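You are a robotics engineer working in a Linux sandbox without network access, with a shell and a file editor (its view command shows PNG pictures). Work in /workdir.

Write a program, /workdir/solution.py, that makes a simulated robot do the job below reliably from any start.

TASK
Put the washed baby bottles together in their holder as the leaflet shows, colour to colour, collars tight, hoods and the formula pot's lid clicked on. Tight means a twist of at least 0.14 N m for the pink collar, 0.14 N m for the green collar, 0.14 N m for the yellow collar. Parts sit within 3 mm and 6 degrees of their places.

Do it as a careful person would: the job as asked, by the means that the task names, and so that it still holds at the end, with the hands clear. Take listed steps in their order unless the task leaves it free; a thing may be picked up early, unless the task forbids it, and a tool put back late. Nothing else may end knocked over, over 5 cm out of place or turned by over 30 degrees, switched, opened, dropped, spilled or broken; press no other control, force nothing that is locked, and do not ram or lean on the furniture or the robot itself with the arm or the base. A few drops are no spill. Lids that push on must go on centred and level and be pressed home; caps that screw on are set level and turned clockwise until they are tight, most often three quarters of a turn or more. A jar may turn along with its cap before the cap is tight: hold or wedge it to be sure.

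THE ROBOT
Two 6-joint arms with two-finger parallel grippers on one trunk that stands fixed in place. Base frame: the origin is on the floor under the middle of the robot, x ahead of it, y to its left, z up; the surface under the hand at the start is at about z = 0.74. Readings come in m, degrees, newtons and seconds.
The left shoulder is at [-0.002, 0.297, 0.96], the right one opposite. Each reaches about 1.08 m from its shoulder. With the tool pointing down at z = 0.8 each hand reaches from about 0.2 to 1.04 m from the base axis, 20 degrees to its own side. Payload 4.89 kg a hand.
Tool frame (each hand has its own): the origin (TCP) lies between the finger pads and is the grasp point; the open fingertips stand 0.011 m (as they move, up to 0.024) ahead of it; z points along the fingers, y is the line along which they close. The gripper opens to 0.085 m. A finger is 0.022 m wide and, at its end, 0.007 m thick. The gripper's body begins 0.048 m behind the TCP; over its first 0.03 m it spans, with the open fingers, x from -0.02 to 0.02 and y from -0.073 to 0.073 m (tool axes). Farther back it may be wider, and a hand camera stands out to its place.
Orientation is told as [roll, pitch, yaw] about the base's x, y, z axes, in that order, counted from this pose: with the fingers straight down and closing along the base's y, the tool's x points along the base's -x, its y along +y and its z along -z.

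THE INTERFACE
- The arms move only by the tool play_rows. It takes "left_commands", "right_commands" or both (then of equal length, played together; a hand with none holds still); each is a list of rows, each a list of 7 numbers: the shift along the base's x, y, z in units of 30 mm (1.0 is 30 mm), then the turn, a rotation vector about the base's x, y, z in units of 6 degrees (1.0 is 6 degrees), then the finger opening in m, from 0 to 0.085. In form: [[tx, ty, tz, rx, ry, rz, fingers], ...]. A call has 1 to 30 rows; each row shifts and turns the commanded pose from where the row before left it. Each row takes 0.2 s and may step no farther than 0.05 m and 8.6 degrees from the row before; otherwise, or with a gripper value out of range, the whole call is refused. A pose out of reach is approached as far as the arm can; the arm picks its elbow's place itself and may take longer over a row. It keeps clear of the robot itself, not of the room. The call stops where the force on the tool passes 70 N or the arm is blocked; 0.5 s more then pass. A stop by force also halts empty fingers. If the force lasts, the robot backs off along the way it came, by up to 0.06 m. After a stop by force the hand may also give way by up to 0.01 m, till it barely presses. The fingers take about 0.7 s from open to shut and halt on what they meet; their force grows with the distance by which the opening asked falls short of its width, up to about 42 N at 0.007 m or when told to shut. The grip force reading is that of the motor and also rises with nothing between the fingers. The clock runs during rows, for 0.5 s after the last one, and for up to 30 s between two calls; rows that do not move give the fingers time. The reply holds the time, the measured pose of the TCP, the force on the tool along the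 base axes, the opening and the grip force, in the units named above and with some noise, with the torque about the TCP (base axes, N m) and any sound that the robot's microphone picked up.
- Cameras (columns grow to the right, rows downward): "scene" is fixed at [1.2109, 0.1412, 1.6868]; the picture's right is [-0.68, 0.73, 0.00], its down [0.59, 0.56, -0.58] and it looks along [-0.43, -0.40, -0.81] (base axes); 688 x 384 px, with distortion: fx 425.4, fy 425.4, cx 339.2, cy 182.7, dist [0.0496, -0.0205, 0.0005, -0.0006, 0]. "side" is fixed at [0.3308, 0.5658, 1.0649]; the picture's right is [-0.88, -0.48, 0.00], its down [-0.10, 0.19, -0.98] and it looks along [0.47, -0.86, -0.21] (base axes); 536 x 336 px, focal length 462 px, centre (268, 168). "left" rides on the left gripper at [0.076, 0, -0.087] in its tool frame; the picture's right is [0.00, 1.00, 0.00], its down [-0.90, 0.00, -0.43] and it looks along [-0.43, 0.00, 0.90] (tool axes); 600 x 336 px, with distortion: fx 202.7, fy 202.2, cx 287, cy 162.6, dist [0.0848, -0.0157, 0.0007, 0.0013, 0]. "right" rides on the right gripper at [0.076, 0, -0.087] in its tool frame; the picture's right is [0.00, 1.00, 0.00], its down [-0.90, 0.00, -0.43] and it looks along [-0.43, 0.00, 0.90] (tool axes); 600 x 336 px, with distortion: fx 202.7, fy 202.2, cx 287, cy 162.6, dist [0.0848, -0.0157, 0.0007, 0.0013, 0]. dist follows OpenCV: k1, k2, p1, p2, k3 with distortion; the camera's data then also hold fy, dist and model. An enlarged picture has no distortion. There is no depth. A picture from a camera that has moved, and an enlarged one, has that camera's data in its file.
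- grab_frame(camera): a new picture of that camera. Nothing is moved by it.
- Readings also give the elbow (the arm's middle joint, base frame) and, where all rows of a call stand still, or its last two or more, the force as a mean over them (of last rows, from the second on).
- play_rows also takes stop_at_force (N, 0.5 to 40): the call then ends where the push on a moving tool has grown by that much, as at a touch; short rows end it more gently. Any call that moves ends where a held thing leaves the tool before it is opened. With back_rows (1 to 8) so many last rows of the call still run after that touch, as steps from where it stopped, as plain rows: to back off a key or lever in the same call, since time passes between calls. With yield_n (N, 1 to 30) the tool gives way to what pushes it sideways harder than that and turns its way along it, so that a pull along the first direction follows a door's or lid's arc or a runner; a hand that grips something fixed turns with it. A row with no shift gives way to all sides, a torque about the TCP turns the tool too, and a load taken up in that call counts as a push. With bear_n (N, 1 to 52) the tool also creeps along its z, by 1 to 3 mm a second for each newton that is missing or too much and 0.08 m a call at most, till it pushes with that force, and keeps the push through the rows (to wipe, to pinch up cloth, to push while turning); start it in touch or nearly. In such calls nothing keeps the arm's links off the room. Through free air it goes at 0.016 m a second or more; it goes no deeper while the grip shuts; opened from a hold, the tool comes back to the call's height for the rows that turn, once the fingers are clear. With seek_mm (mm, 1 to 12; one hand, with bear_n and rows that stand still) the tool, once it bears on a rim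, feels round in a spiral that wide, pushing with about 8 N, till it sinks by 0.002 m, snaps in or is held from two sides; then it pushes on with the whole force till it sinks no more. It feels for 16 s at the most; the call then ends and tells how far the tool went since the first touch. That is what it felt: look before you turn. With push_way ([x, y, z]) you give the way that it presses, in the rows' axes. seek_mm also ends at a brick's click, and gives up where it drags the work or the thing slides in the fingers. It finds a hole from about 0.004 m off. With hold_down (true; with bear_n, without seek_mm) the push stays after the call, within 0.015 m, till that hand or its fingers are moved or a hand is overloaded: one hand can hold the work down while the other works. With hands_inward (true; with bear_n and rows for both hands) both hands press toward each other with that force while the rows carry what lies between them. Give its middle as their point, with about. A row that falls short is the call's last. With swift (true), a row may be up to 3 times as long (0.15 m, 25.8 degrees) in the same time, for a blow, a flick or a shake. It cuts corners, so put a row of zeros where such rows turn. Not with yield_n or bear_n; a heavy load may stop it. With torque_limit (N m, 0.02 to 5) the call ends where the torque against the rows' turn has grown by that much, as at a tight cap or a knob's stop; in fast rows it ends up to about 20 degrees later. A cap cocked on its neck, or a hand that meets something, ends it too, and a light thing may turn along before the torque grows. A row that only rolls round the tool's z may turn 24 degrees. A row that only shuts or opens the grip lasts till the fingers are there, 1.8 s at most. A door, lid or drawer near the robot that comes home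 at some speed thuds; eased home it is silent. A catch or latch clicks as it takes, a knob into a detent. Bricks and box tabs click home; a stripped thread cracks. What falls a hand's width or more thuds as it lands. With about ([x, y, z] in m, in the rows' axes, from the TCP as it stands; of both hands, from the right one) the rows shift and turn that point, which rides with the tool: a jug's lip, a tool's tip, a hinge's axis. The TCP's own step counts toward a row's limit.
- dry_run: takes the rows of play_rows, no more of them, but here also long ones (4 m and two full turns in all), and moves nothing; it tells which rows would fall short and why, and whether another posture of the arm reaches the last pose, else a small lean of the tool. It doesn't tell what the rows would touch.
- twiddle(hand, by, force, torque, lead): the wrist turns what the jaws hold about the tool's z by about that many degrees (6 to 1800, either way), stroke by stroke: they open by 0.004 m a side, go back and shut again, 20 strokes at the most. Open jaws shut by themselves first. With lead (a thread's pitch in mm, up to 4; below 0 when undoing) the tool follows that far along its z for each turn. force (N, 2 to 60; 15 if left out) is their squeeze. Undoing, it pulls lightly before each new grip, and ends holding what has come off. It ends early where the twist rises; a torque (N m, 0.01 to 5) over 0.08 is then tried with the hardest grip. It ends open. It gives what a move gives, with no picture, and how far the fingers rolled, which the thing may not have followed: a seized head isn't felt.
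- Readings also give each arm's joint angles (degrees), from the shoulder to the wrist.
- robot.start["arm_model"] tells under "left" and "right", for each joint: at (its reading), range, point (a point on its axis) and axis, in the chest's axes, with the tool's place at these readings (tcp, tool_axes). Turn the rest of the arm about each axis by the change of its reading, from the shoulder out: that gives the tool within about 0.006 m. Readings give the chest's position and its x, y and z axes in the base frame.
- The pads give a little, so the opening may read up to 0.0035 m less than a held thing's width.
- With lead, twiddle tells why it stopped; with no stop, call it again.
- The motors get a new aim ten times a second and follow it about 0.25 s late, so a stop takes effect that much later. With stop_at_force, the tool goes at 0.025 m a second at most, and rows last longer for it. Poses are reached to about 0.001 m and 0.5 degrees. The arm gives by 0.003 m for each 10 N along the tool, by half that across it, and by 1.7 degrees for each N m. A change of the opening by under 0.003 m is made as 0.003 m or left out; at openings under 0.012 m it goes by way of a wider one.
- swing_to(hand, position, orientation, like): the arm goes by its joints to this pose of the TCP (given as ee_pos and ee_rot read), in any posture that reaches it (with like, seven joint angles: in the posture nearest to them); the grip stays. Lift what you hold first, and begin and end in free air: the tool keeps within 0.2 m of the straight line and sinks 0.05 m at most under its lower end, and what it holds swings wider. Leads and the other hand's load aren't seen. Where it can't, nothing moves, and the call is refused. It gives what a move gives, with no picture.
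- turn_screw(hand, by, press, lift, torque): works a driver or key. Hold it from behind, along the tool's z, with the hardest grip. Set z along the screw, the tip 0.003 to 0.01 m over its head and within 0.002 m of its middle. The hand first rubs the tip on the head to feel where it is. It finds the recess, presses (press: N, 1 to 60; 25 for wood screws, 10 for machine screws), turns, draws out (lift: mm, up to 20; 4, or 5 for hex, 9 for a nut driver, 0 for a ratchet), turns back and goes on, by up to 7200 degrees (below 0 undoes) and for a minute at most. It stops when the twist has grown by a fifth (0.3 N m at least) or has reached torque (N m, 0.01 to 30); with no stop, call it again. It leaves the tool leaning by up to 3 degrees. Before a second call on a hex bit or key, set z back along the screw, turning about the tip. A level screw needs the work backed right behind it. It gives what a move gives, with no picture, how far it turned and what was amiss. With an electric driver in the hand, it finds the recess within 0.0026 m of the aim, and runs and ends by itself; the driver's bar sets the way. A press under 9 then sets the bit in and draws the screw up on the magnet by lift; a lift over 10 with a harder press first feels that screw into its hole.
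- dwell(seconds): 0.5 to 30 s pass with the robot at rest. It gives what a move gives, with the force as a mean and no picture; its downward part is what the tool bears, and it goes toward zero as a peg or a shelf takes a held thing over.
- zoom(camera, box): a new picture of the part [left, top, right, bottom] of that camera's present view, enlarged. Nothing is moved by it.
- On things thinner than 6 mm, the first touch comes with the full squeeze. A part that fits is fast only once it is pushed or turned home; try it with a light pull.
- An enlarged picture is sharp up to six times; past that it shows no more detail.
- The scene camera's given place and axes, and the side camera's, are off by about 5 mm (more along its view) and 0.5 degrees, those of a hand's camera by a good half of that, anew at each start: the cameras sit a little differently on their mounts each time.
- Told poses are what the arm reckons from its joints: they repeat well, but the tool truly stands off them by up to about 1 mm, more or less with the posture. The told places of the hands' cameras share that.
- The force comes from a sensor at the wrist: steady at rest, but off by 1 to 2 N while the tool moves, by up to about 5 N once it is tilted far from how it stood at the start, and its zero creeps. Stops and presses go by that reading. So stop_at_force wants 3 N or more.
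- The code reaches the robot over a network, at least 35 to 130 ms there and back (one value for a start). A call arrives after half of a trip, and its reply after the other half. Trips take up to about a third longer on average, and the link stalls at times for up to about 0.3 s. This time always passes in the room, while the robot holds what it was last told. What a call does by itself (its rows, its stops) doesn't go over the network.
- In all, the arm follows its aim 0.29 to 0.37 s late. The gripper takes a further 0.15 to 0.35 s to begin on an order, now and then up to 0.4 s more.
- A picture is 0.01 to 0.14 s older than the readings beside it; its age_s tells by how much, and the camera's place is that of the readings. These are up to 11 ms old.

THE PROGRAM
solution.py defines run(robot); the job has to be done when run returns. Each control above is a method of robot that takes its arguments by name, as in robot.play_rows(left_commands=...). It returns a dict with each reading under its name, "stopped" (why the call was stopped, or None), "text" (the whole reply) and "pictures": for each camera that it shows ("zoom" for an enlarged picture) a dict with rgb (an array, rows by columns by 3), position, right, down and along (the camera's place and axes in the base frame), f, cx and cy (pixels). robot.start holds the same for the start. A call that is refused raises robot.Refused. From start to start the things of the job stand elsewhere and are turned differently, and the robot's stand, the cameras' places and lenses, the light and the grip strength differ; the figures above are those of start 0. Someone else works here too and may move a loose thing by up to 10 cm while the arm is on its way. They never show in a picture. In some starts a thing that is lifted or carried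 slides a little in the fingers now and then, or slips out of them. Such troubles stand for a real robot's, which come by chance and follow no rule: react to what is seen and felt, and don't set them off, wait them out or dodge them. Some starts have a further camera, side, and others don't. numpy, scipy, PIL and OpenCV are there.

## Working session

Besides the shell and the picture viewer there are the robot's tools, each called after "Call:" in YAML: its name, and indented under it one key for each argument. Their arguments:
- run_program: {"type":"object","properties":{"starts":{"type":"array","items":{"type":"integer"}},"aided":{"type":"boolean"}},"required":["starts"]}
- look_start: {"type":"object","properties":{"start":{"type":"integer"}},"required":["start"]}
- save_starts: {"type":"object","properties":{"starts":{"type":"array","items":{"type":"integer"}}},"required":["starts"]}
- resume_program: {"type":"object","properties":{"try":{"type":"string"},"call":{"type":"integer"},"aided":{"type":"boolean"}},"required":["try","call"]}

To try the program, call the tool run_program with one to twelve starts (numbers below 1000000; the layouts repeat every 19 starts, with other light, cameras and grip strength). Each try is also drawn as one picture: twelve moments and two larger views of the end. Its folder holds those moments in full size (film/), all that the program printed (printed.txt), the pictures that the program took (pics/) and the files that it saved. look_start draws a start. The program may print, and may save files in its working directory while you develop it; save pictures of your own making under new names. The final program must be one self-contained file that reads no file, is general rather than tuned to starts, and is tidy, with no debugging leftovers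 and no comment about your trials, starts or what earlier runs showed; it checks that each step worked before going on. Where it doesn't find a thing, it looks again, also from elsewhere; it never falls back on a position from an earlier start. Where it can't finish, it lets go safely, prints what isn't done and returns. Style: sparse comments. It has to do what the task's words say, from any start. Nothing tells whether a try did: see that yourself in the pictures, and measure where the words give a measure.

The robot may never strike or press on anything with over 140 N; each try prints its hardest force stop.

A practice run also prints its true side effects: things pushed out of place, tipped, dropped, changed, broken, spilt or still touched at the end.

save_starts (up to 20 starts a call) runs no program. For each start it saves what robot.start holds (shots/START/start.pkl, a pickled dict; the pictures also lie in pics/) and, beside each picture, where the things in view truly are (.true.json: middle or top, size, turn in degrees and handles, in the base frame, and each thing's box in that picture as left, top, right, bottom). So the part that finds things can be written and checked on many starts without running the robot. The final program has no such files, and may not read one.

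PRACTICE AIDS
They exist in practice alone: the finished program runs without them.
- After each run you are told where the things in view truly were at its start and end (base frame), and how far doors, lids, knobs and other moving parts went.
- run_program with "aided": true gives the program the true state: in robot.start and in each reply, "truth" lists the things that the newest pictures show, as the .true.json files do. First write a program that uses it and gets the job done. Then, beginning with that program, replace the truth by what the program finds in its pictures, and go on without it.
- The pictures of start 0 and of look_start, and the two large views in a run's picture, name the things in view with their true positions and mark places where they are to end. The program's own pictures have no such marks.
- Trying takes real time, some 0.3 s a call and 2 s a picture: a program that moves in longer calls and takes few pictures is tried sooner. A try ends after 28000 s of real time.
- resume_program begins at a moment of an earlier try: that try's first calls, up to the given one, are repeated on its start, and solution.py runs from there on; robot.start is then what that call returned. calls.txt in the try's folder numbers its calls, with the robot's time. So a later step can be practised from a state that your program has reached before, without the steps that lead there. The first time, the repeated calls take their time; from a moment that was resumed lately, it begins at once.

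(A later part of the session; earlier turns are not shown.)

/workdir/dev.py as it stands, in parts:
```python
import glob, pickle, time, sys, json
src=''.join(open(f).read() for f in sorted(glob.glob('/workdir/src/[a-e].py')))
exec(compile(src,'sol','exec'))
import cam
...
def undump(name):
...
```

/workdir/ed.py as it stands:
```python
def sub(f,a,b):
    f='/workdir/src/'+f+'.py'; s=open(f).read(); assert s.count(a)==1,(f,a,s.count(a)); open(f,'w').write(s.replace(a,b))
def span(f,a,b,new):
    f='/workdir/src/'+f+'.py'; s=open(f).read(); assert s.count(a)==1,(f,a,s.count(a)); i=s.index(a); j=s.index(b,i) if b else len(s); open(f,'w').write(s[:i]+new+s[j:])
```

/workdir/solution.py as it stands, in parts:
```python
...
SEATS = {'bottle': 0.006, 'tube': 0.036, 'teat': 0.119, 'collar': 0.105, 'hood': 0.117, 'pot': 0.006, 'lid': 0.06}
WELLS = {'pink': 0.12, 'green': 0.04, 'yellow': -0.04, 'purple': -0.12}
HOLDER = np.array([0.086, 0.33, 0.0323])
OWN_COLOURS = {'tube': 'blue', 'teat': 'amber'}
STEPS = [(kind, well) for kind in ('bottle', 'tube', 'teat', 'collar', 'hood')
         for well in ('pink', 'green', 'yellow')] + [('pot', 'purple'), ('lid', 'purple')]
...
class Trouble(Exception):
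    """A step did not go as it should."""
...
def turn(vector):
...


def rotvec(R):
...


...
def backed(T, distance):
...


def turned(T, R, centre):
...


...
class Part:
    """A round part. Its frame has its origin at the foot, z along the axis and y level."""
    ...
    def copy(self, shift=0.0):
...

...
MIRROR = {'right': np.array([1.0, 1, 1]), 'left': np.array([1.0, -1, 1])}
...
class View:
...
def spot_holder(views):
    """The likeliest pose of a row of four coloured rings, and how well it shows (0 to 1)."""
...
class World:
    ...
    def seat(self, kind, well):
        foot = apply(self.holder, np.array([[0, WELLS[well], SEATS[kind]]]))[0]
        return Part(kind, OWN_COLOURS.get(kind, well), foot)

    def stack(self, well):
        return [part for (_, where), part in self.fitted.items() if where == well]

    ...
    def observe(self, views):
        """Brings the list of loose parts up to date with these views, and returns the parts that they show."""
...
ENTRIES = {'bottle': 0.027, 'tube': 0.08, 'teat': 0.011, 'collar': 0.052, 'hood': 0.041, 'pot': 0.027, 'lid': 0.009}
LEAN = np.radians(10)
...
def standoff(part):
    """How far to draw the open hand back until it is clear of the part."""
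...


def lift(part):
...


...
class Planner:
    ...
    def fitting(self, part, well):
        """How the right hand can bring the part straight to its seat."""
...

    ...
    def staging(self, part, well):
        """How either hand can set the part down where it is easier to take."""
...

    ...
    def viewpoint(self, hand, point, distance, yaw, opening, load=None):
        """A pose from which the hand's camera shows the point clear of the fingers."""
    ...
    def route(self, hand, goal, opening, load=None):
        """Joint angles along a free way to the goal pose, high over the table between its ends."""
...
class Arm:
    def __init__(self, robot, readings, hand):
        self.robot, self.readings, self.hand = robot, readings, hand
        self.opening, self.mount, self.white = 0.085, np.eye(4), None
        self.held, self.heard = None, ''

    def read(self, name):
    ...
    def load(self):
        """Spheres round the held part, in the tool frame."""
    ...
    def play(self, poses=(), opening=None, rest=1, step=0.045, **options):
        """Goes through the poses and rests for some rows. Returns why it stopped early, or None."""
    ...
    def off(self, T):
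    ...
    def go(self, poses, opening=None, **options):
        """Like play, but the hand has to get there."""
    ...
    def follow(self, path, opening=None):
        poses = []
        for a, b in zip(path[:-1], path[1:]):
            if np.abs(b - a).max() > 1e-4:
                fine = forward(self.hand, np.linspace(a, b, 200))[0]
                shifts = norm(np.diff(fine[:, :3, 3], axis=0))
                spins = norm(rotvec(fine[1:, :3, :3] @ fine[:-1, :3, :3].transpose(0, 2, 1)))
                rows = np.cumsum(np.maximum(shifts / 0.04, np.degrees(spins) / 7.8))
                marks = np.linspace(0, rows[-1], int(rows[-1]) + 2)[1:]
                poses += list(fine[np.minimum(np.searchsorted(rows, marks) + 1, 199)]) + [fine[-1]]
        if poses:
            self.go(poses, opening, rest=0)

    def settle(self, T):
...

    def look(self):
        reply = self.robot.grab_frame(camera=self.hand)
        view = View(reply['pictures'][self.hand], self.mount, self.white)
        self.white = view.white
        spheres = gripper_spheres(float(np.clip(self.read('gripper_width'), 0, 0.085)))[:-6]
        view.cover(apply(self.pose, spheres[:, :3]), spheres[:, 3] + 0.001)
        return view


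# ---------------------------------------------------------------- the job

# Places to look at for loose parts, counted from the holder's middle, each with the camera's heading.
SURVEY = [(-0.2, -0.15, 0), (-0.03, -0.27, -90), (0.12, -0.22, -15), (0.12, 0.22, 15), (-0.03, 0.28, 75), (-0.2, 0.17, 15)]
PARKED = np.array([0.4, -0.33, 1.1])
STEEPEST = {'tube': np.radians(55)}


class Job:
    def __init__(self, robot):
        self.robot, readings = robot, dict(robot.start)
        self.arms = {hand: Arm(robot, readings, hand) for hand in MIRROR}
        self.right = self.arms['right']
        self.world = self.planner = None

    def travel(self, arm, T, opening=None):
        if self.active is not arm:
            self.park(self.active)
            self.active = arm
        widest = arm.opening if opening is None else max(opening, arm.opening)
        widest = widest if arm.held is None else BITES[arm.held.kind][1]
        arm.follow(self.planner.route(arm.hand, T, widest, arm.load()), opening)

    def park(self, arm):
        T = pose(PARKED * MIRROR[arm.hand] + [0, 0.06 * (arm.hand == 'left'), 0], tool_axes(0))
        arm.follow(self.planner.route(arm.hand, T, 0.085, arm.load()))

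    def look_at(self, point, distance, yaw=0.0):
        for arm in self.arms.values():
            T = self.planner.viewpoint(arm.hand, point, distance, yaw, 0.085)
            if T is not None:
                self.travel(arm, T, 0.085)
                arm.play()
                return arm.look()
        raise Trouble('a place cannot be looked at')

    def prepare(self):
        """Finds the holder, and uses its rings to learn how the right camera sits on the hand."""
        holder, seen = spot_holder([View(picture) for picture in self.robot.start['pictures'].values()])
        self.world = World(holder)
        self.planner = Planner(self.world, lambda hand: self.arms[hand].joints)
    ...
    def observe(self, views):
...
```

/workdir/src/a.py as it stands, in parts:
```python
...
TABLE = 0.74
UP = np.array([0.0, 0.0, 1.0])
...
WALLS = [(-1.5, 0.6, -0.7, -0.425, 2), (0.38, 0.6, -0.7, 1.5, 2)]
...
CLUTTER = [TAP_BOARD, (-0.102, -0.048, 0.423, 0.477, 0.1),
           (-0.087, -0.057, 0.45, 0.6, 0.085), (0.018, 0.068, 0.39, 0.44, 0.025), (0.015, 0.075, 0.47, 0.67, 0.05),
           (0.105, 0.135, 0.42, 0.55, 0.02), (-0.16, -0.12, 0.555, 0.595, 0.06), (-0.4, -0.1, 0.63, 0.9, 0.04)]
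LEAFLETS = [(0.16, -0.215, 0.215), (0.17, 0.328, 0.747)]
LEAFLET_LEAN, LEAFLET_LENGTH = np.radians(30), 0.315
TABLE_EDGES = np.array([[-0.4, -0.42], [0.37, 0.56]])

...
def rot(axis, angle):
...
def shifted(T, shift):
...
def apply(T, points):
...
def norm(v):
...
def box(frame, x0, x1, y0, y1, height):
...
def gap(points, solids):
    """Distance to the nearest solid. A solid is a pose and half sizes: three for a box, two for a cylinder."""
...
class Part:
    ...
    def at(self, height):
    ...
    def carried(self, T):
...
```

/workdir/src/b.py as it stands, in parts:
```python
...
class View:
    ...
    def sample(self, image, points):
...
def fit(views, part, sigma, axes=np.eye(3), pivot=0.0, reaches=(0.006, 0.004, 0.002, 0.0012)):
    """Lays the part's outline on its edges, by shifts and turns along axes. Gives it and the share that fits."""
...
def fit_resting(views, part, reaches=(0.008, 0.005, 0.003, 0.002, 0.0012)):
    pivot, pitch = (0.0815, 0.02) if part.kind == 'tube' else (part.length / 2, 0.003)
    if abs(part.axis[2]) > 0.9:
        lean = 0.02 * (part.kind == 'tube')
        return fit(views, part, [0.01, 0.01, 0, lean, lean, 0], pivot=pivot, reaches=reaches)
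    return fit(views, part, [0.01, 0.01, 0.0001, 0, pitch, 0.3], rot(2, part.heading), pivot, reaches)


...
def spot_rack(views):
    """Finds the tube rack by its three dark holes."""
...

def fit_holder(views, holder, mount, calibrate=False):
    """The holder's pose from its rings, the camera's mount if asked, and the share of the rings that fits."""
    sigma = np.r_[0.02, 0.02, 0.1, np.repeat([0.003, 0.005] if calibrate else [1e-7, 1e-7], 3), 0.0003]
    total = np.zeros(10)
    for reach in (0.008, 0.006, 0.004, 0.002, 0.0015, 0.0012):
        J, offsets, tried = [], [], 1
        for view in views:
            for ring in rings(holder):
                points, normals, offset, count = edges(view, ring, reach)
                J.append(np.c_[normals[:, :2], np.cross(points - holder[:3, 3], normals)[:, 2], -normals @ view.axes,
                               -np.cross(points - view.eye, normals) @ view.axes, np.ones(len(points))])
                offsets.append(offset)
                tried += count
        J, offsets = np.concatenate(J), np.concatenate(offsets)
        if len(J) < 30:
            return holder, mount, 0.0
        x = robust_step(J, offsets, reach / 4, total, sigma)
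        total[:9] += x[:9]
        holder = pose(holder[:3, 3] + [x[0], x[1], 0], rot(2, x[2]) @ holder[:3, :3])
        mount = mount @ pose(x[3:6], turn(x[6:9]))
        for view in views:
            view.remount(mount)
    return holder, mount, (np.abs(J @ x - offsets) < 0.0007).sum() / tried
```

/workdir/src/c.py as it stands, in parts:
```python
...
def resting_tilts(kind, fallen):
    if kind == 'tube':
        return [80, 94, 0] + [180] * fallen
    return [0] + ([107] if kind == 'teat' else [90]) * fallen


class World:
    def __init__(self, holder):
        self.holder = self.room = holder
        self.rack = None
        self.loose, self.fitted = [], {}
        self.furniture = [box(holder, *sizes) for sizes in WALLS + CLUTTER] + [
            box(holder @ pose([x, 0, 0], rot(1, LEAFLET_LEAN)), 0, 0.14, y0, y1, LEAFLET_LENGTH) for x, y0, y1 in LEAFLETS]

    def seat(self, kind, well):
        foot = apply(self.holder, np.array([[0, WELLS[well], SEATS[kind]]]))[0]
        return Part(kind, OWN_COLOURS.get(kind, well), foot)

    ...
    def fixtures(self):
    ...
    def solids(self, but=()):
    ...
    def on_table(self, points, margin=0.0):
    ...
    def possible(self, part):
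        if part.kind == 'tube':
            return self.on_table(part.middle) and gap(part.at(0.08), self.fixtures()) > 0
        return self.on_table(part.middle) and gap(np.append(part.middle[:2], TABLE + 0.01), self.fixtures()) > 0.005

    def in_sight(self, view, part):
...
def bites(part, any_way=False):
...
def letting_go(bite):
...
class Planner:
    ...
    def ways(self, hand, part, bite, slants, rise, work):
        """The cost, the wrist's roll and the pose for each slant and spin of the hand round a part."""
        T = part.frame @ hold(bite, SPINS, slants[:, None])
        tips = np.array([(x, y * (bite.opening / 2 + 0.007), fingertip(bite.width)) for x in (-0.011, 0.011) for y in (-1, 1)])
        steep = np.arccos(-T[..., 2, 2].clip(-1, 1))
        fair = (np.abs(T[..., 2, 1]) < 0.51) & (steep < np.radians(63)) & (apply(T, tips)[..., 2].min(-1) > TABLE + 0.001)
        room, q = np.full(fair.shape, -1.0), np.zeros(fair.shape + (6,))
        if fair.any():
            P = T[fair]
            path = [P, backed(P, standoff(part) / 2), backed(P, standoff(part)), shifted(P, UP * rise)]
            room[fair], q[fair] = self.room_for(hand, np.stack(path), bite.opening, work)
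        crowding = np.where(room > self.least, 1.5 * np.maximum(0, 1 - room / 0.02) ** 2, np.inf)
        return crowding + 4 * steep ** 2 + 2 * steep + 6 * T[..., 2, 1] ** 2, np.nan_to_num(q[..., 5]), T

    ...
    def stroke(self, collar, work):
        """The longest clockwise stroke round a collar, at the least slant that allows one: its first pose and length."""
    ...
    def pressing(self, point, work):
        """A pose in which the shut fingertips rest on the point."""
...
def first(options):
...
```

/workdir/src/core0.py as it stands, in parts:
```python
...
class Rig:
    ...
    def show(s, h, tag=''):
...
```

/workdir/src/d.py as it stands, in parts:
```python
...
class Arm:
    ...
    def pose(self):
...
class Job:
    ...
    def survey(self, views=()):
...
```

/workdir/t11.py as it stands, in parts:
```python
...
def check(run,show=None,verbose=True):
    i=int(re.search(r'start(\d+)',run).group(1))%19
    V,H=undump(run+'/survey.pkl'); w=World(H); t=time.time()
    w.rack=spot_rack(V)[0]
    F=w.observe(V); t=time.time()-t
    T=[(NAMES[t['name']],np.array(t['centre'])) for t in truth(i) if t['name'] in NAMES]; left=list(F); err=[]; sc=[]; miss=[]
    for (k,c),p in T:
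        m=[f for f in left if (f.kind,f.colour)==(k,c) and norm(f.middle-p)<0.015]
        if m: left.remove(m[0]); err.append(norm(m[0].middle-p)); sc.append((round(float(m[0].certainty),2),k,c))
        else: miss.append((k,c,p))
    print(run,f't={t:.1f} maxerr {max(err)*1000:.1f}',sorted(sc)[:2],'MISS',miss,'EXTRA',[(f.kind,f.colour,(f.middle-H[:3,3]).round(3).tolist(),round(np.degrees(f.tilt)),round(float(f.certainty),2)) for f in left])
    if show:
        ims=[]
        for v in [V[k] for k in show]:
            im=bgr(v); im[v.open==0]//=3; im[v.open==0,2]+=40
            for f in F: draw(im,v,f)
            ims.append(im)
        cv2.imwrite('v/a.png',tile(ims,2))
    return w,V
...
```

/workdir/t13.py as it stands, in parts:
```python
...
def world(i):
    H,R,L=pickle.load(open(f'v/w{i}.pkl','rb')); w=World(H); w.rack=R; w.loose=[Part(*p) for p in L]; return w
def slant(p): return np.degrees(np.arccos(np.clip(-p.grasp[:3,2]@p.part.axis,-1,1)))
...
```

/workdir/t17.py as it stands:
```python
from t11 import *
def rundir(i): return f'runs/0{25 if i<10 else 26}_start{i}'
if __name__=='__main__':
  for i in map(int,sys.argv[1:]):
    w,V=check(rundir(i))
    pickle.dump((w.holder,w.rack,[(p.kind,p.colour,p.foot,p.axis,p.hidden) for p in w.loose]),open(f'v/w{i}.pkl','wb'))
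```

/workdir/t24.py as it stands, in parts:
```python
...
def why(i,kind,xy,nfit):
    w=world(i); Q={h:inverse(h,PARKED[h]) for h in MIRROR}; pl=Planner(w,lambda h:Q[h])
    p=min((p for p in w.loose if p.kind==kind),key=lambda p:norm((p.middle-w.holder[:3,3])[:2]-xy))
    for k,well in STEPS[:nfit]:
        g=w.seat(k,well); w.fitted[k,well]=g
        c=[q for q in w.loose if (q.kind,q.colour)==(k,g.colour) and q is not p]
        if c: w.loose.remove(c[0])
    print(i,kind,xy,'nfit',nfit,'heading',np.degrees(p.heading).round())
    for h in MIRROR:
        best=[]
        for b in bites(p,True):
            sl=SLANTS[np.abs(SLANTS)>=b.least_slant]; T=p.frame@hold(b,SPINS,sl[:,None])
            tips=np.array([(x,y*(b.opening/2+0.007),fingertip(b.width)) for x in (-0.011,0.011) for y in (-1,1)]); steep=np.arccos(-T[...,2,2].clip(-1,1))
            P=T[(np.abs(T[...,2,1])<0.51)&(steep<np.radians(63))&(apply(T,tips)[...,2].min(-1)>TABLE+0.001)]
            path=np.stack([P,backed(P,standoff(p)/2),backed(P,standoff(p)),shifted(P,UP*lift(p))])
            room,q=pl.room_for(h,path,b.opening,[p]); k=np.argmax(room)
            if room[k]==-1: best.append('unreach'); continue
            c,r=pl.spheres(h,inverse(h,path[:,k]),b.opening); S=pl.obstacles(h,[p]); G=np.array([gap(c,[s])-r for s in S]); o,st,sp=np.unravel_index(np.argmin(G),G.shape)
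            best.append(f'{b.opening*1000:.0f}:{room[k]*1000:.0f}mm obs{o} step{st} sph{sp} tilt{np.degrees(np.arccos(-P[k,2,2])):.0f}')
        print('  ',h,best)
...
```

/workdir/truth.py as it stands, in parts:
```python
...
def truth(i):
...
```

```bash
cd /workdir && cat > p5.py <<'EOF'
from ed import *
sub('c',"""        steep = np.arccos(-T[..., 2, 2].clip(-1, 1))
        fair = (np.abs(T[..., 2, 1]) < 0.51) & (steep < np.radians(63)) & (apply(T, tips)[..., 2].min(-1) > TABLE + 0.001)
""","""        sunk = np.maximum(TABLE + 0.0015 - apply(T, tips)[..., 2].min(-1), 0)
        T, steep = shifted(T, sunk[..., None] * UP), np.arccos(-T[..., 2, 2].clip(-1, 1))
        fair = (np.abs(T[..., 2, 1]) < 0.51) & (steep < np.radians(63)) & (sunk < 0.0025)
""")
EOF
python3 p5.py; sed -i 's/>TABLE+0.001)\]/>TABLE-0.001)]/' t24.py; python3 t24.py
```

```text
2 tube [0.17, 0.23] nfit 3 heading 100.0Traceback (most recent call last):
  File "/workdir/t24.py", line 22, in <module>
    for a in [(2,'tube',[0.17,0.23],3),(3,'tube',[0.15,0.28],3),(7,'tube',[0.17,0.23],3),(7,'hood',[0.1,0.09],12),(7,'hood',[0.1,0.09],0),(7,'lid',[0.19,-0.29],16),(7,'lid',[0.19,-0.29],0),(8,'tube',[0.22,0.28],3),(10,'tube',[0.03,0.21],3),(10,'tube',[0.09,0.36],3),(16,'tube',[0.16,0.3],3),(16,'lid',[0.27,-0.27],16),(17,'hood',[0.24,0.25],12)]: why(*a)
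                                                                                                                                                                                                                                                                                                                                                           ~~~^^^^
  File "/workdir/t24.py", line 17, in why
    room,q=pl.room_for(h,path,b.opening,[p]); k=np.argmax(room)
                                                ~~~~~~~~~^^^^^^
    return _wrapfunc(a, 'argmax', axis=axis, out=out, **kwds)
    return bound(*args, **kwds)
ValueError: attempt to get argmax of an empty sequence
```

```bash
cd /workdir && python3 - <<'EOF'
from t13 import *
for i in range(19):
    w=world(i); T=[t for t in truth(i) if t['name']=='vent tube']
    for p in w.loose:
        if p.kind=='tube':
            t=min(T,key=lambda t:norm(np.array(t['centre'])-p.middle))
            dh=(np.degrees(p.heading)-t['yaw']+90+180)%360-180
            if abs(np.degrees(p.tilt)-t['tilt'])>1.5 or abs(dh)>2: print(i,np.degrees(p.tilt).round(1),t['tilt'],round(dh,1),(p.middle-t['centre']).round(4),round(p.foot[2],4))
EOF
```

```text
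0 82.6 80 1.3 [0.0001 0.0028 0.0026] 0.7476
1 79.2 81 1.5 [0.0005 0.0007 0.    ] 0.7423
1 81.8 80 -0.4 [ 0.0006 -0.0005  0.0017] 0.7461
2 74.2 80 5.9 [ 0.0024  0.0016 -0.0028] 0.7355
2 76.9 80 0.3 [-0.0009  0.0007 -0.0013] 0.7391
2 77.8 80 0.6 [ 0.0007  0.0011 -0.0008] 0.7404
3 77.3 80 -1.4 [ 0.0014  0.0027 -0.0009] 0.7398
3 97.3 94 -4.1 [ 0.0006 -0.      0.0028] 0.7677
4 78.2 80 -1.4 [ 0.0012  0.0029 -0.0005] 0.741
5 79.3 81 -1.4 [ 0.0005 -0.0005  0.0001] 0.7424
6 77.1 80 -0.5 [-0.0008 -0.0002 -0.0012] 0.7394
7 84.5 80 -2.5 [-0.0011 -0.0015  0.0034] 0.7499
8 82.3 80 1.8 [0.0001 0.0007 0.0019] 0.7467
8 83.2 80 -1.3 [ 0.0024 -0.0006  0.0024] 0.7479
8 83.2 81 -0.4 [-0.0001 -0.0016  0.0024] 0.7479
10 77.7 81 41.1 [ 0.0011  0.0037 -0.0009] 0.7402
11 76.8 80 -1.1 [-0.0018  0.0012 -0.0014] 0.739
11 77.4 80 0.2 [-0.0031  0.0025 -0.0013] 0.7396
12 78.5 80 2.6 [-0.0012  0.0007 -0.0003] 0.7415
12 82.1 80 0.2 [-0.0001  0.0013  0.0022] 0.7468
15 83.0 81 13.7 [0.0001 0.0003 0.0024] 0.7478
17 0.9 0 -77.3 [-0.0006 -0.0003  0.0005] 0.74
18 80.9 81 178.4 [-0.0022 -0.0007  0.0012] 0.7449
```

```bash
cd /workdir && cat > p6.py <<'EOF'
from ed import *
sub('b',"""    pivot, pitch = (0.0815, 0.02) if part.kind == 'tube' else (part.length / 2, 0.003)
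    if abs(part.axis[2]) > 0.9:
        lean = 0.02 * (part.kind == 'tube')
        return fit(views, part, [0.01, 0.01, 0, lean, lean, 0], pivot=pivot, reaches=reaches)
    return fit(views, part, [0.01, 0.01, 0.0001, 0, pitch, 0.3], rot(2, part.heading), pivot, reaches)
""","""    pivot = 0.0815 if part.kind == 'tube' else part.length / 2
    if abs(part.axis[2]) > 0.9:
        return fit(views, part, [0.01, 0.01, 0, 0, 0, 0], pivot=pivot, reaches=reaches)
    return fit(views, part, [0.01, 0.01, 0, 0, 0, 0.3], rot(2, part.heading), pivot, reaches)
""")
sub('c',"[80, 94, 0]","[80, 95, 0]")
sub('c',"""        if part.kind == 'tube':
            return self.on_table(part.middle) and gap(part.at(0.08), self.fixtures()) > 0
""","""        if part.kind == 'tube':
            propped = gap(part.at(np.linspace(0, 0.06, 7)[:, None]), self.solids()).min() < 0.015
            return self.on_table(part.middle) and gap(part.at(0.08), self.fixtures()) > 0 and (propped or part.tilt < 1.5)
""")
EOF
python3 p6.py; (python3 t17.py 0 1 2 3 4 5 6 7 8 9 > v/o1.txt &  python3 t17.py 10 11 12 13 14 15 16 17 18 > v/o2.txt; wait); cat v/o1.txt v/o2.txt | sed "s/runs.0.._//; s/('lid', 'purple', .[^)]*, 0, \(0\...\?\))/lid \1/" | grep -v "MISS \[\] EXTRA \[lid [0-9.]*\]"; python3 t24.py
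```

```text
2 tube [0.17, 0.23] nfit 3 heading 95.0
   right ['54:-13mm obs12 step0 sph12 tilt16', '21:-10mm obs12 step0 sph19 tilt15', '21:-31mm obs10 step0 sph22 tilt35', '43:-14mm obs12 step0 sph12 tilt16']
   left ['54:-8mm obs12 step0 sph10 tilt10', '21:-10mm obs12 step0 sph16 tilt15', 'unreach', '43:-6mm obs12 step0 sph13 tilt10']
3 tube [0.15, 0.28] nfit 3 heading -90.0
   right ['54:-19mm obs12 step0 sph8 tilt25', '21:-18mm obs12 step0 sph12 tilt15', 'unreach', '43:-15mm obs10 step0 sph22 tilt25']
   left ['54:-14mm obs12 step0 sph6 tilt10', '21:-10mm obs12 step0 sph14 tilt5', '21:-11mm obs12 step0 sph14 tilt0', '43:-14mm obs12 step0 sph10 tilt10']
7 tube [0.17, 0.23] nfit 3 heading 89.0
   right ['unreach', 'unreach', 'unreach', 'unreach']
   left ['unreach', 'unreach', 'unreach', 'unreach']
7 hood [0.1, 0.09] nfit 12 heading -174.0
   right ['68:-6mm obs18 step0 sph25 tilt30', '57:-5mm obs19 step0 sph35 tilt30']
   left ['68:-26mm obs18 step0 sph30 tilt45', '57:-26mm obs18 step0 sph30 tilt45']
7 hood [0.1, 0.09] nfit 0 heading -174.0
   right ['68:21mm obs12 step0 sph14 tilt25', '57:22mm obs12 step0 sph18 tilt25']
   left ['68:3mm obs13 step0 sph33 tilt40', '57:3mm obs13 step0 sph33 tilt40']
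7 lid [0.19, -0.29] nfit 16 heading 31.0
   right ['74:-5mm obs10 step0 sph16 tilt40', '63:1mm obs10 step0 sph16 tilt40']
   left ['unreach', 'unreach']
7 lid [0.19, -0.29] nfit 0 heading 31.0
   right ['74:-5mm obs10 step0 sph16 tilt40', '63:1mm obs10 step0 sph16 tilt40']
   left ['unreach', 'unreach']
8 tube [0.22, 0.28] nfit 3 heading -46.0
   right ['unreach', 'unreach', 'unreach', 'unreach']
   left ['54:-4mm obs10 step0 sph19 tilt38', '21:4mm obs10 step0 sph35 tilt18', '21:-19mm obs11 step0 sph27 tilt10', '43:-1mm obs10 step0 sph16 tilt38']
10 tube [0.03, 0.21] nfit 3 heading 84.0
   right ['54:0mm obs24 step0 sph13 tilt16', '21:13mm obs24 step0 sph17 tilt15', '21:0mm obs12 step0 sph16 tilt0', '43:3mm obs24 step0 sph17 tilt25']
   left ['54:0mm obs24 step0 sph13 tilt16', '21:13mm obs24 step0 sph17 tilt15', '21:0mm obs12 step0 sph16 tilt0', '43:3mm obs24 step0 sph17 tilt25']
10 tube [0.09, 0.36] nfit 3 heading -179.0
   right ['54:-4mm obs5 step0 sph2 tilt15', '21:-8mm obs12 step0 sph9 tilt15', '21:-13mm obs12 step0 sph9 tilt5', '43:-1mm obs12 step0 sph15 tilt15']
   left ['54:-4mm obs5 step0 sph1 tilt15', '21:-7mm obs12 step0 sph15 tilt21', '21:-13mm obs12 step0 sph9 tilt25', '43:-1mm obs12 step0 sph15 tilt15']
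16 tube [0.16, 0.3] nfit 3 heading -102.0
   right ['54:-11mm obs12 step0 sph3 tilt15', '21:4mm obs12 step0 sph15 tilt15', '21:-2mm obs12 step0 sph18 tilt5', '43:-8mm obs12 step0 sph11 tilt15']
   left ['54:-10mm obs11 step2 sph27 tilt38', '21:-2mm obs12 step0 sph18 tilt20', '21:-2mm obs12 step0 sph18 tilt5', '43:-10mm obs11 step2 sph27 tilt38']
16 lid [0.27, -0.27] nfit 16 heading -25.0
   right ['74:-6mm obs10 step1 sph35 tilt5', '63:-6mm obs10 step1 sph35 tilt5']
   left ['unreach', 'unreach']
17 hood [0.24, 0.25] nfit 12 heading 97.0
   right ['68:-9mm obs11 step0 sph23 tilt35', '57:-8mm obs10 step0 sph16 tilt40']
   left ['68:2mm obs11 step1 sph35 tilt5', '57:2mm obs11 step1 sph35 tilt5']
2 8
```

```bash
cd /workdir && cat > p7.py <<'EOF'
from ed import *
sub('a',"LEAFLETS = [(0.16, -0.215, 0.215), (0.17, 0.328, 0.747)]\nLEAFLET_LEAN, LEAFLET_LENGTH = np.radians(30), 0.315\n",
 "LEAFLETS = [(-0.21, 0.21), (0.328, 0.747)]\nLEAFLET_FEET, LEAFLET_LEAN, LEAFLET_LENGTH = np.arange(0.15, 0.19, 0.002), np.radians(30), 0.31\n")
sub('b',"def fit_holder",'''def spot_leaflet(views, room, y0, y1):
    """How far behind the holder a leaflet stands: where the views agree best on its print."""
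    y, up = np.meshgrid(np.arange(y0 + 0.02, y1 - 0.02, 0.004), np.arange(0.03, 0.28, 0.004))
    face = np.c_[up.ravel() * np.sin(LEAFLET_LEAN), y.ravel(), up.ravel() * np.cos(LEAFLET_LEAN)]
    points = apply(room, face + LEAFLET_FEET[:, None, None] * [1, 0, 0])
    prints = []
    for view in views:
        fine, coarse = (cv2.GaussianBlur(view.image[..., 1], (0, 0), blur) for blur in (1, 6))
        prints.append(view.sample(np.clip(fine - coarse, -0.1, 0.1) * cv2.erode(view.open, np.ones((15, 15))), points))
    return LEAFLET_FEET[np.argmax((np.sum(prints, 0) ** 2 - np.sum(np.square(prints), 0)).sum(1))]


def fit_holder''')
span('c',"        self.furniture = [box(holder","    def seat",'''        self.furnish([LEAFLET_FEET[0]] * len(LEAFLETS))

    def furnish(self, leaflet_feet):
        self.furniture = [box(self.room, *sizes) for sizes in WALLS + CLUTTER] + [
            box(self.room @ pose([x, 0, 0], rot(1, LEAFLET_LEAN)), 0, 0.14, y0, y1, LEAFLET_LENGTH)
            for x, (y0, y1) in zip(leaflet_feet, LEAFLETS)]

''')
EOF
python3 p7.py; python3 - <<'EOF'
from t17 import *
out={}
for i in range(19):
    V,H=undump(rundir(i)+'/survey.pkl'); t=time.time(); out[i]=[spot_leaflet(V,H,*l) for l in LEAFLETS]; print(i,np.array(out[i]),end=' ')
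print(time.time()-t); pickle.dump(out,open('v/leaf.pkl','wb'))
EOF
sed -i "s/w.loose=\[Part(\*p) for p in L\]; return w/w.loose=[Part(*p) for p in L]; w.furnish(pickle.load(open('v\/leaf.pkl','rb'))[i]); return w/" t13.py; sed -i "s/w.rack=spot_rack(V)\[0\]/w.rack=spot_rack(V)[0]; w.furnish(pickle.load(open('v\/leaf.pkl','rb'))[i])/" t11.py; (python3 t13.py 0 1 2 3 4 5 6 7 8 9 > v/o3.txt &  python3 t13.py 10 11 12 13 14 15 16 17 18 > v/o4.txt; wait); cat v/o3.txt v/o4.txt | grep '!'
```

```text
0 [0.16  0.172] 1 [0.174 0.172] 2 [0.174 0.174] 3 [0.174 0.172] 4 [0.164 0.172] 5 [0.16  0.172] 6 [0.174 0.174] 7 [0.174 0.172] 8 [0.162 0.172] 9 [0.174 0.17 ] 10 [0.172 0.172] 11 [0.172 0.17 ] 12 [0.166 0.17 ] 13 [0.174 0.172] 14 [0.174 0.174] 15 [0.162 0.174] 16 [0.174 0.172] 17 [0.17  0.172] 18 [0.174 0.172] 0.11800456047058105
0 3s [r30/70] [r75/54] co15 po15 [r40/74] ROUTEb!lid
2 2s bo15 FAIL!tubey[0.16 0.23] s150 [r30/70]
3 3s [r85/54] FAIL!tubey[0.15 0.28] te10 s142 [r20/70] li10
7 3s [r20/70] bo10 [r25/70] [r100/54] FAIL!tubey[0.17 0.23] te10 te5 co10 !there is no room to turn the collar co5 [r25/68] ho15 FAIL!hoodg[0.1  0.09] [r40/74]
10 2s [r80/21] FAIL!tubey[0.09 0.36] s142 co10 ho15
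15 3s ROUTEa!tube [r90/54] [r25/53] s142 ho10 po5
16 3s [r20/70] [r75/21] [r80/54] co15 FAIL!lidp[ 0.27 -0.27]
```

```bash
cd /workdir && cat > p8.py <<'EOF'
from ed import *
sub('d',"        self.held, self.heard = None, ''\n","        self.held, self.heard, self.idle_force = None, '', np.zeros(3)\n")
sub('d',"self.go(poses, opening, rest=0)","self.go(poses, opening)")
sub('d',"""    def look(self):
""","""    def lower(self, T, past=0.002):
        \"\"\"Goes straight down to the pose T, or till it touches. Returns how far above T it stays.\"\"\"
        self.idle_force = self.read('force')
        self.play([shifted(T, -UP * past)], step=0.003, stop_at_force=4)
        return self.above(T)

    def press(self, force, poses=(), rest=4, way=-UP, **options):
        self.play(poses, rest=rest, bear_n=force, push_way=way.tolist(), **options)

    def above(self, T):
        return self.pose[2, 3] - T[2, 3]

    def ease(self):
        \"\"\"Takes the push off what is under the hand.\"\"\"
        push = self.read('force')[2] - self.idle_force[2]
        if push > 3:
            self.play([shifted(self.pose, UP * 0.0003 * (push - 1))], rest=0)

    def look(self):
""")
span('d',"# ---------------------------------------------------------------- the job",None,'''# ---------------------------------------------------------------- the job

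# Places to look at for loose parts, counted from the holder's middle, each with the camera's heading.
SURVEY = [(-0.2, -0.15, 0), (-0.03, -0.27, -90), (0.12, -0.22, -15), (0.12, 0.22, 15), (-0.03, 0.28, 75), (-0.2, 0.17, 15)]
PITCH, THREAD, TIGHT = 0.003, 0.0048, 0.22
# The length at the foot of a fitted part that does not show.
SUNK = {'bottle': 0.035, 'pot': 0.03, 'tube': 0.08}


class Job:
    def __init__(self, robot):
        self.robot, readings = robot, dict(robot.start)
        self.arms = {hand: Arm(robot, readings, hand) for hand in MIRROR}
        self.right, self.active = self.arms['right'], self.arms['left']
        self.world = self.planner = None

    def travel(self, arm, T, opening=None):
        if self.active is not arm:
            self.travel(self.active, PARKED[self.active.hand])
            self.active = arm
        widest = max(opening or 0, arm.read('gripper_width'))
        arm.follow(self.planner.route(arm.hand, T, min(widest, 0.085), arm.load()), opening)

    def look_at(self, point, distance, yaw=0.0):
        for arm in self.arms.values():
            T = self.planner.viewpoint(arm.hand, point, distance, yaw, 0.085)
            if T is not None:
                self.travel(arm, T, 0.085)
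                return arm.look()
        raise Trouble('a place cannot be looked at')

    def prepare(self):
        """Finds the holder, and uses its rings to learn how the right camera sits on the hand."""
        holder, seen = spot_holder([View(picture) for picture in self.robot.start['pictures'].values()])
        self.world = World(holder)
        self.planner = Planner(self.world, lambda hand: self.arms[hand].joints)
        views = []
        for y, distance, yaw in ((0, 0.33, 0), (0.03, 0.2, -80), (-0.03, 0.2, 80), (0, 0.22, 0)):
            views.append(self.look_at(apply(holder, np.array([[0, y, HOLDER[2]]]))[0], distance, np.radians(yaw)))
            if len(views) == 1:
                holder = self.world.holder = spot_holder(views)[0]
        holder, self.right.mount, share = fit_holder(views, holder, np.eye(4), calibrate=True)
        note('holder', holder[:2, 3], seen, share, self.right.mount[:3, 3], rotvec(self.right.mount[:3, :3]))
        self.world.holder = self.world.room = holder
        views += self.survey()
        self.world.furnish([spot_leaflet(views, holder, *ends) for ends in LEAFLETS])
        self.world.rack = spot_rack(views)[0]
        self.world.observe(views)

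    def survey(self):
        points = apply(self.world.room, np.array(SURVEY) * [1, 1, 0])
        return [self.look_at(point, 0.38, np.radians(yaw)) for point, (_, _, yaw) in zip(points, SURVEY)]

    def candidates(self, kind, well):
        return [part for part in self.world.loose if (part.kind, part.colour) == (kind, OWN_COLOURS.get(kind, well))]

    def choose(self, parts, well):
        """The best way to fit one of the parts, or else to set one down at a handier place."""
        plans = [plan for plan in (self.planner.fitting(part, well) for part in parts) if plan]
        plan = min(plans, key=lambda p: p.cost) if plans else first(self.planner.staging(part, well) for part in parts)
        if plan is None:
            raise Trouble('there is no way to take the part')
        return plan

    def take(self, plan, replan):
        """Looks at the part from close by, plans anew for where it is, and lifts it."""
        for attempt in range(5):
            arm, near = self.arms[plan.hand], backed(plan.grasp, standoff(plan.part))
            if attempt and arm.off(near) < 0.012:
                break
            self.travel(arm, near, plan.bite.opening)
            self.world.observe([arm.look()])
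            same = [part for part in self.world.loose if (part.kind, part.colour) == (plan.part.kind, plan.part.colour)
                    and norm(part.middle - plan.part.middle) < 0.03]
            if not same:
                raise Trouble('the part is not where it was')
            plan = replan(same[0])
        else:
            raise Trouble('the part cannot be located')
        part, bite = plan.part, plan.bite
        note('take', plan.hand, part.kind, part.colour, part.middle, part.certainty, versus(arm, part), 'open', bite.opening)
        arm.go([near], bite.opening)
        arm.play([plan.grasp], step=0.005, stop_at_force=5)
        if arm.off(plan.grasp) > 0.004:
            raise Trouble('the fingers met something')
        arm.settle(plan.grasp)
        arm.play(opening=0.022 if part.kind == 'teat' else 0.0)
        note('  width', arm.read('gripper_width'), arm.read('grasp_force'))
        if abs(arm.read('gripper_width') - bite.width + 0.001) > 0.004:
            raise Trouble('the fingers did not close on the part')
        self.world.loose.remove(part)
        arm.held = part.carried(np.linalg.inv(plan.grasp))
        arm.go([shifted(plan.grasp, UP * lift(part))], step=0.01, rest=0)
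        return plan

    def aim(self, arm, plan, view, goal):
        """Sees how the part sits in the fingers, and gives the pose that brings it to the goal."""
        T, loose = arm.pose, 0.03 if goal.kind == 'tube' else 0.005
        part, share = fit([view], arm.held.carried(T), [0.004, 0.0003, 0.004, loose, 0.1, loose], T[:3, :3],
                          plan.bite.reach, (0.008, 0.005, 0.003, 0.002, 0.0012))
        part.certainty = share
        before, arm.held = arm.held, part.carried(np.linalg.inv(T))
        note('  in hand', share, 1000 * (arm.held.middle - before.middle), np.degrees(np.cross(before.axis, arm.held.axis)), versus(arm, part))
        part = arm.held.carried(plan.place)
        return shifted(turned(plan.place, turn(np.cross(part.axis, goal.axis)), part.foot), goal.foot - part.foot)

    def let_go(self, arm, plan):
        arm.ease()
        T, arm.held = arm.pose, None
        arm.play(opening=letting_go(plan.bite))
        arm.go([backed(T, standoff(plan.part))], step=0.015)

    def set_down(self, plan):
        arm = self.arms[plan.hand]
        self.travel(arm, shifted(plan.place, UP * 0.03))
        T = self.aim(arm, plan, arm.look(), plan.goal)
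        arm.go([shifted(T, UP * 0.015)])
        short = arm.lower(T, 0.003)
        note('  set down', plan.goal.middle, short)
        self.world.loose.append(plan.goal)
        self.let_go(arm, plan)

    def insert(self, plan, well):
        arm, kind = self.right, plan.part.kind
        self.travel(arm, shifted(plan.place, UP * (ENTRIES[kind] + 0.03)))
        view = arm.look()
        note('  holder', *[x if np.isscalar(x) else 1000 * (x - self.world.holder)[:2, 3] for x in fit_holder([view], self.world.holder, arm.mount)[::2]])
        goal = self.world.seat(kind, well)
        T = self.aim(arm, plan, view, goal)
        arm.go([shifted(T, UP * (ENTRIES[kind] + 0.006))])
        arm.settle(shifted(T, UP * (ENTRIES[kind] + 0.006)))
        short = arm.lower(T)
        note('  lowered', short, arm.read('force') - arm.idle_force)
        if kind in ('collar', 'hood', 'lid') or kind in ('bottle', 'pot') and short > 0.003:
            arm.press(6, seek_mm=4)
            note('  seek', arm.above(T), 1000 * (arm.pose - T)[:2, 3], arm.readings['stopped'])
        if kind in ('hood', 'lid'):
            arm.heard = ''
            arm.press(24, rest=10)
            note('  pressed', arm.above(T), arm.heard)
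        part = arm.held.carried(arm.pose)
        self.world.fitted[kind, well] = goal
        self.let_go(arm, plan)
        if kind == 'tube':
            self.tap(well, goal, 5)
        if kind == 'collar':
            self.screw(well, Part(kind, well, part.foot))
        self.inspect(kind, well)

    def inspect(self, kind, well):
        part = self.world.fitted[kind, well].copy()
        part.hidden = SUNK.get(kind, 0.0)
        view = self.right.look()
        free, share = fit([view], part, [0.003, 0.003, 0.003, 0.05, 0.05, 0], pivot=part.hidden)
        note('  inspect free', share, 1000 * (free.middle - part.middle), np.degrees(free.tilt), versus(self.right, free))
        seen, share = fit([view], part, [0.003, 0.003, 0, 0, 0, 0])
        note('  inspect', share, 1000 * (seen.middle - part.middle), versus(self.right, seen))
        if share > 0.4:
            self.world.fitted[kind, well] = Part(kind, part.colour, seen.foot)

    def tap(self, well, part, force):
        """Presses on the part's top with shut fingertips, and returns how much too high it stands."""
        arm, T = self.right, self.planner.pressing(part.at(part.length), self.world.stack(well))
        self.travel(arm, shifted(T, UP * 0.04), 0.0)
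        arm.go([shifted(T, UP * 0.015)])
        arm.lower(T)
        arm.press(force)
        high = arm.above(T)
        note('  tap', high)
        arm.go([shifted(arm.pose, UP * 0.05)])
        return high

    def screw(self, well, collar):
        """Runs the collar down its thread, then wedges the bottle in its well and turns the collar tight."""
        arm, opening = self.right, bites(collar)[1].opening
        start, length = self.planner.stroke(collar, self.world.stack(well))
        self.travel(arm, shifted(start, UP * 0.06), opening)
        arm.play([start], step=0.005, stop_at_force=5)
        to_go, sunk = np.radians(600), 0.0
        while to_go > 0:
            angles = np.linspace(0, min(to_go, length), int(min(to_go, length) / 0.13) + 2)
            arc = [turned(shifted(start, -UP * sunk), rot(2, -a), collar.foot) for a in angles]
            arm.settle(arc[0])
            arm.play(opening=0.0)
            arm.press(7)
            top = arm.pose[2, 3]
            lift_ = top - arc[0][2, 3]
            arm.press(7, [shifted(T, UP * (lift_ - PITCH * a / (2 * np.pi))) for T, a in zip(arc[1:], angles[1:])], rest=3)
            sunk += top - arm.pose[2, 3]
            note('  stroke', np.degrees(angles[-1]), sunk, arm.read('ft_torque'), arm.read('gripper_width'), arm.readings['stopped'])
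            to_go -= length
            arm.ease()
            arm.play(opening=opening)
            arm.go([turned(shifted(start, -UP * sunk), rot(2, -a), collar.foot) for a in angles[::-1]])
        self.tighten(collar.copy(-UP * sunk), shifted(start, -UP * sunk), length)
        arm.ease()
        arm.play(opening=opening)
        arm.go([shifted(arm.pose, UP * 0.06)], step=0.015)

    def tighten(self, collar, start, length):
        arm = self.right
        arm.settle(start)
        idle = arm.read('ft_torque')
        arm.play(opening=0.0)
        leaned = self.planner.leaned(pose(collar.foot), collar, LEAN)
        centre, axis = leaned[:3, 3], leaned[:3, 2]
        arm.press(15, [self.planner.leaned(arm.pose, collar, a) for a in np.linspace(0, LEAN, 7)[1:]], way=-axis)
        twists = []
        while len(twists) < min(length, 2.1) / np.radians(6) - 1 and np.sum(np.array(twists) > TIGHT) < 3:
            arm.press(15, [turned(arm.pose, turn(-axis * np.radians(a)), centre) for a in (2, 4, 6)], 2, -axis)
            twists.append((arm.read('ft_torque') - idle + np.cross(arm.pose[:3, 3] - centre, arm.read('force'))) @ axis)
        note('  twists', np.round(twists, 2))
        arm.press(8, [self.planner.leaned(arm.pose, collar, -a) for a in np.linspace(0, LEAN, 7)[1:]])

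    def add(self, kind, well):
        for _ in range(4):
            plan = self.take(self.choose(self.candidates(kind, well), well), lambda part: self.choose([part], well))
            if plan.goal.foot[2] > TABLE + 0.004 and plan.goal.tilt == 0:
                return self.insert(plan, well)
            self.set_down(plan)


def run(robot):
    job = Job(robot)
    job.prepare()
    for kind, well in STEPS:
        job.add(kind, well)
    job.travel(job.right, PARKED['right'])
''')
sub('c',"""        foot = apply(self.holder, np.array([[0, WELLS[well], SEATS[kind]]]))[0]
""","""        foot = apply(self.holder, np.array([[0, WELLS[well], SEATS[kind]]]))[0]
        under = self.fitted.get((CARRIERS.get(kind), well))
        if under:
            foot[:2] = under.foot[:2]
""")
sub('a',"WELLS = {","CARRIERS = {'tube': 'bottle', 'teat': 'tube', 'collar': 'bottle', 'hood': 'collar', 'lid': 'pot'}\nWELLS = {")
EOF
python3 p8.py; cat > dbg.py <<'EOF'


import pickle as _pk, time as _t
_S = {'n': 0, 'truth': None, 'log': open('log.txt', 'w'), 'calls': 0, 'time': 0}
_NAMES = {'vent tube': ('tube', 'blue'), 'teat': ('teat', 'amber'), 'formula pot': ('pot', 'purple'), 'formula pot lid': ('lid', 'purple')}
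for _c in ('pink', 'green', 'yellow'):
    _NAMES.update({_c + ' baby bottle': ('bottle', _c), _c + ' collar': ('collar', _c), _c + ' hood': ('hood', _c)})


def note(*a):
    def f(x):
        if isinstance(x, np.ndarray) and x.ndim:
            return '[' + ' '.join(f'{v:.3g}' if abs(v) >= 1 else f'{v:.3f}' for v in x.ravel()) + ']'
        return f'{float(x):.4g}' if isinstance(x, (float, np.floating, np.ndarray)) else str(x)
    print(f"{_S['calls']}/v{_S['n'] - 1}", *map(f, a), file=_S['log'], flush=True)


def versus(arm, part):
    T = _S['truth']
    if not T: return ''
    T = T['things'] if isinstance(T, dict) else T
    T = [t for t in T if _NAMES.get(t['name']) == (part.kind, part.colour)]
    if not T: return 'T?'
    key = 'centre' if 'centre' in T[0] else 'middle'
    t = min(T, key=lambda t: norm(np.array(t[key]) - part.middle))
    return 'err ' + str(np.round(1000 * (part.middle - np.array(t[key])), 1).tolist()) + f" tilt {np.degrees(part.tilt):.0f}/{t.get('tilt')}"


class _Spy:
    def __init__(self, robot):
        self._r, self.start, self.Refused = robot, robot.start, robot.Refused
    def __getattr__(self, name):
        def call(**kw):
            _S['calls'] += 1
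            r = getattr(self._r, name)(**kw)
            if r.get('truth'): _S['truth'] = r['truth']
            odd = [l for l in r['text'].splitlines() if l.startswith('heard') or 'reach' in l or 'other arm' in l]
            if odd or (r.get('stopped') and not kw.get('stop_at_force') and not kw.get('seek_mm')): note('   !', r.get('stopped'), *[l[:110] for l in odd])
            return r
        return call


_look = Arm.look
def _look_saved(self, *a, **k):
    v = _look(self, *a, **k)
    d = {k: x for k, x in v.__dict__.items() if k not in ('image', 'chroma')}
    d['rgb'] = np.round(v.image * v.white).astype(np.uint8)
    _pk.dump(([d], self.pose, self.held and (self.held.kind, self.held.colour, self.held.foot, self.held.axis), _S['truth']), open(f"v{_S['n']}.pkl", 'wb'))
    _S['n'] += 1
    return v
Arm.look = _look_saved
_run = run
def run(robot):
    _run(_Spy(robot))
EOF
cat src/[a-d].py dbg.py > solution.py; python3 -c "
import py_compile; py_compile.compile('solution.py')"
```

```text
(no output)
```

Call:
run_program:
  starts: [1]
  aided: true

```text
start 1: the program ran to its end; ended at 1096 s after 545 calls; force stops 0; side effects: none; picture: runs/027_start1/film.png
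truly, at the start (base frame, m): pink baby bottle middle [0.691, -0.685, 0.795], turned -106.0 degrees; vent tube middle [0.834, -0.02, 0.751], turned -14.0 degrees; teat middle [0.505, -0.269, 0.759], turned -38.0 degrees; green baby bottle middle [0.591, -0.061, 0.795], turned -114.0 degrees; vent tube middle [0.787, 0.044, 0.751], turned -149.0 degrees; teat middle [0.556, -0.472, 0.759], turned 174.0 degrees; yellow baby bottle middle [0.573, -0.302, 0.795], turned 95.0 degrees; vent tube middle [0.782, -0.163, 0.751], turned -44.0 degrees; teat middle [0.53, -0.578, 0.759], turned -161.0 degrees; formula pot middle [0.492, -0.648, 0.771], turned 20.0 degrees; pink collar middle [0.383, -0.076, 0.75], turned 61.0 degrees; pink hood middle [0.782, -0.361, 0.763], turned 69.0 degrees; green collar middle [0.673, -0.585, 0.75], turned -102.0 degrees; green hood middle [0.487, -0.416, 0.763], turned -58.0 degrees; yellow collar middle [0.746, -0.492, 0.75], turned -72.0 degrees; yellow hood middle [0.596, 0.053, 0.763], turned 39.0 degrees
truly, at the end (base frame, m): pink baby bottle middle [0.657, -0.187, 0.801], turned -160.0 degrees; vent tube middle [0.655, -0.267, 0.822], turned 87.0 degrees; teat middle [0.657, -0.187, 0.878], turned -149.0 degrees; green baby bottle middle [0.655, -0.267, 0.801], turned 119.0 degrees; vent tube middle [0.657, -0.187, 0.822], turned 61.0 degrees; teat middle [0.778, -0.42, 0.75], turned 134.0 degrees; yellow baby bottle middle [0.655, -0.347, 0.801], turned 17.0 degrees; vent tube middle [0.656, -0.347, 0.822], turned 139.0 degrees; teat middle [0.655, -0.267, 0.878], turned 127.0 degrees; formula pot middle [0.654, -0.428, 0.777], turned 117.0 degrees; pink collar middle [0.657, -0.187, 0.855], turned 85.0 degrees; pink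 hood middle [0.657, -0.187, 0.88], turned 93.0 degrees; green collar middle [0.655, -0.267, 0.855], turned 34.0 degrees; green hood middle [0.655, -0.267, 0.88], turned -41.0 degrees; yellow collar middle [0.655, -0.347, 0.855], turned 38.0 degrees; yellow hood middle [0.652, -0.353, 0.883], turned 11.0 degrees
```

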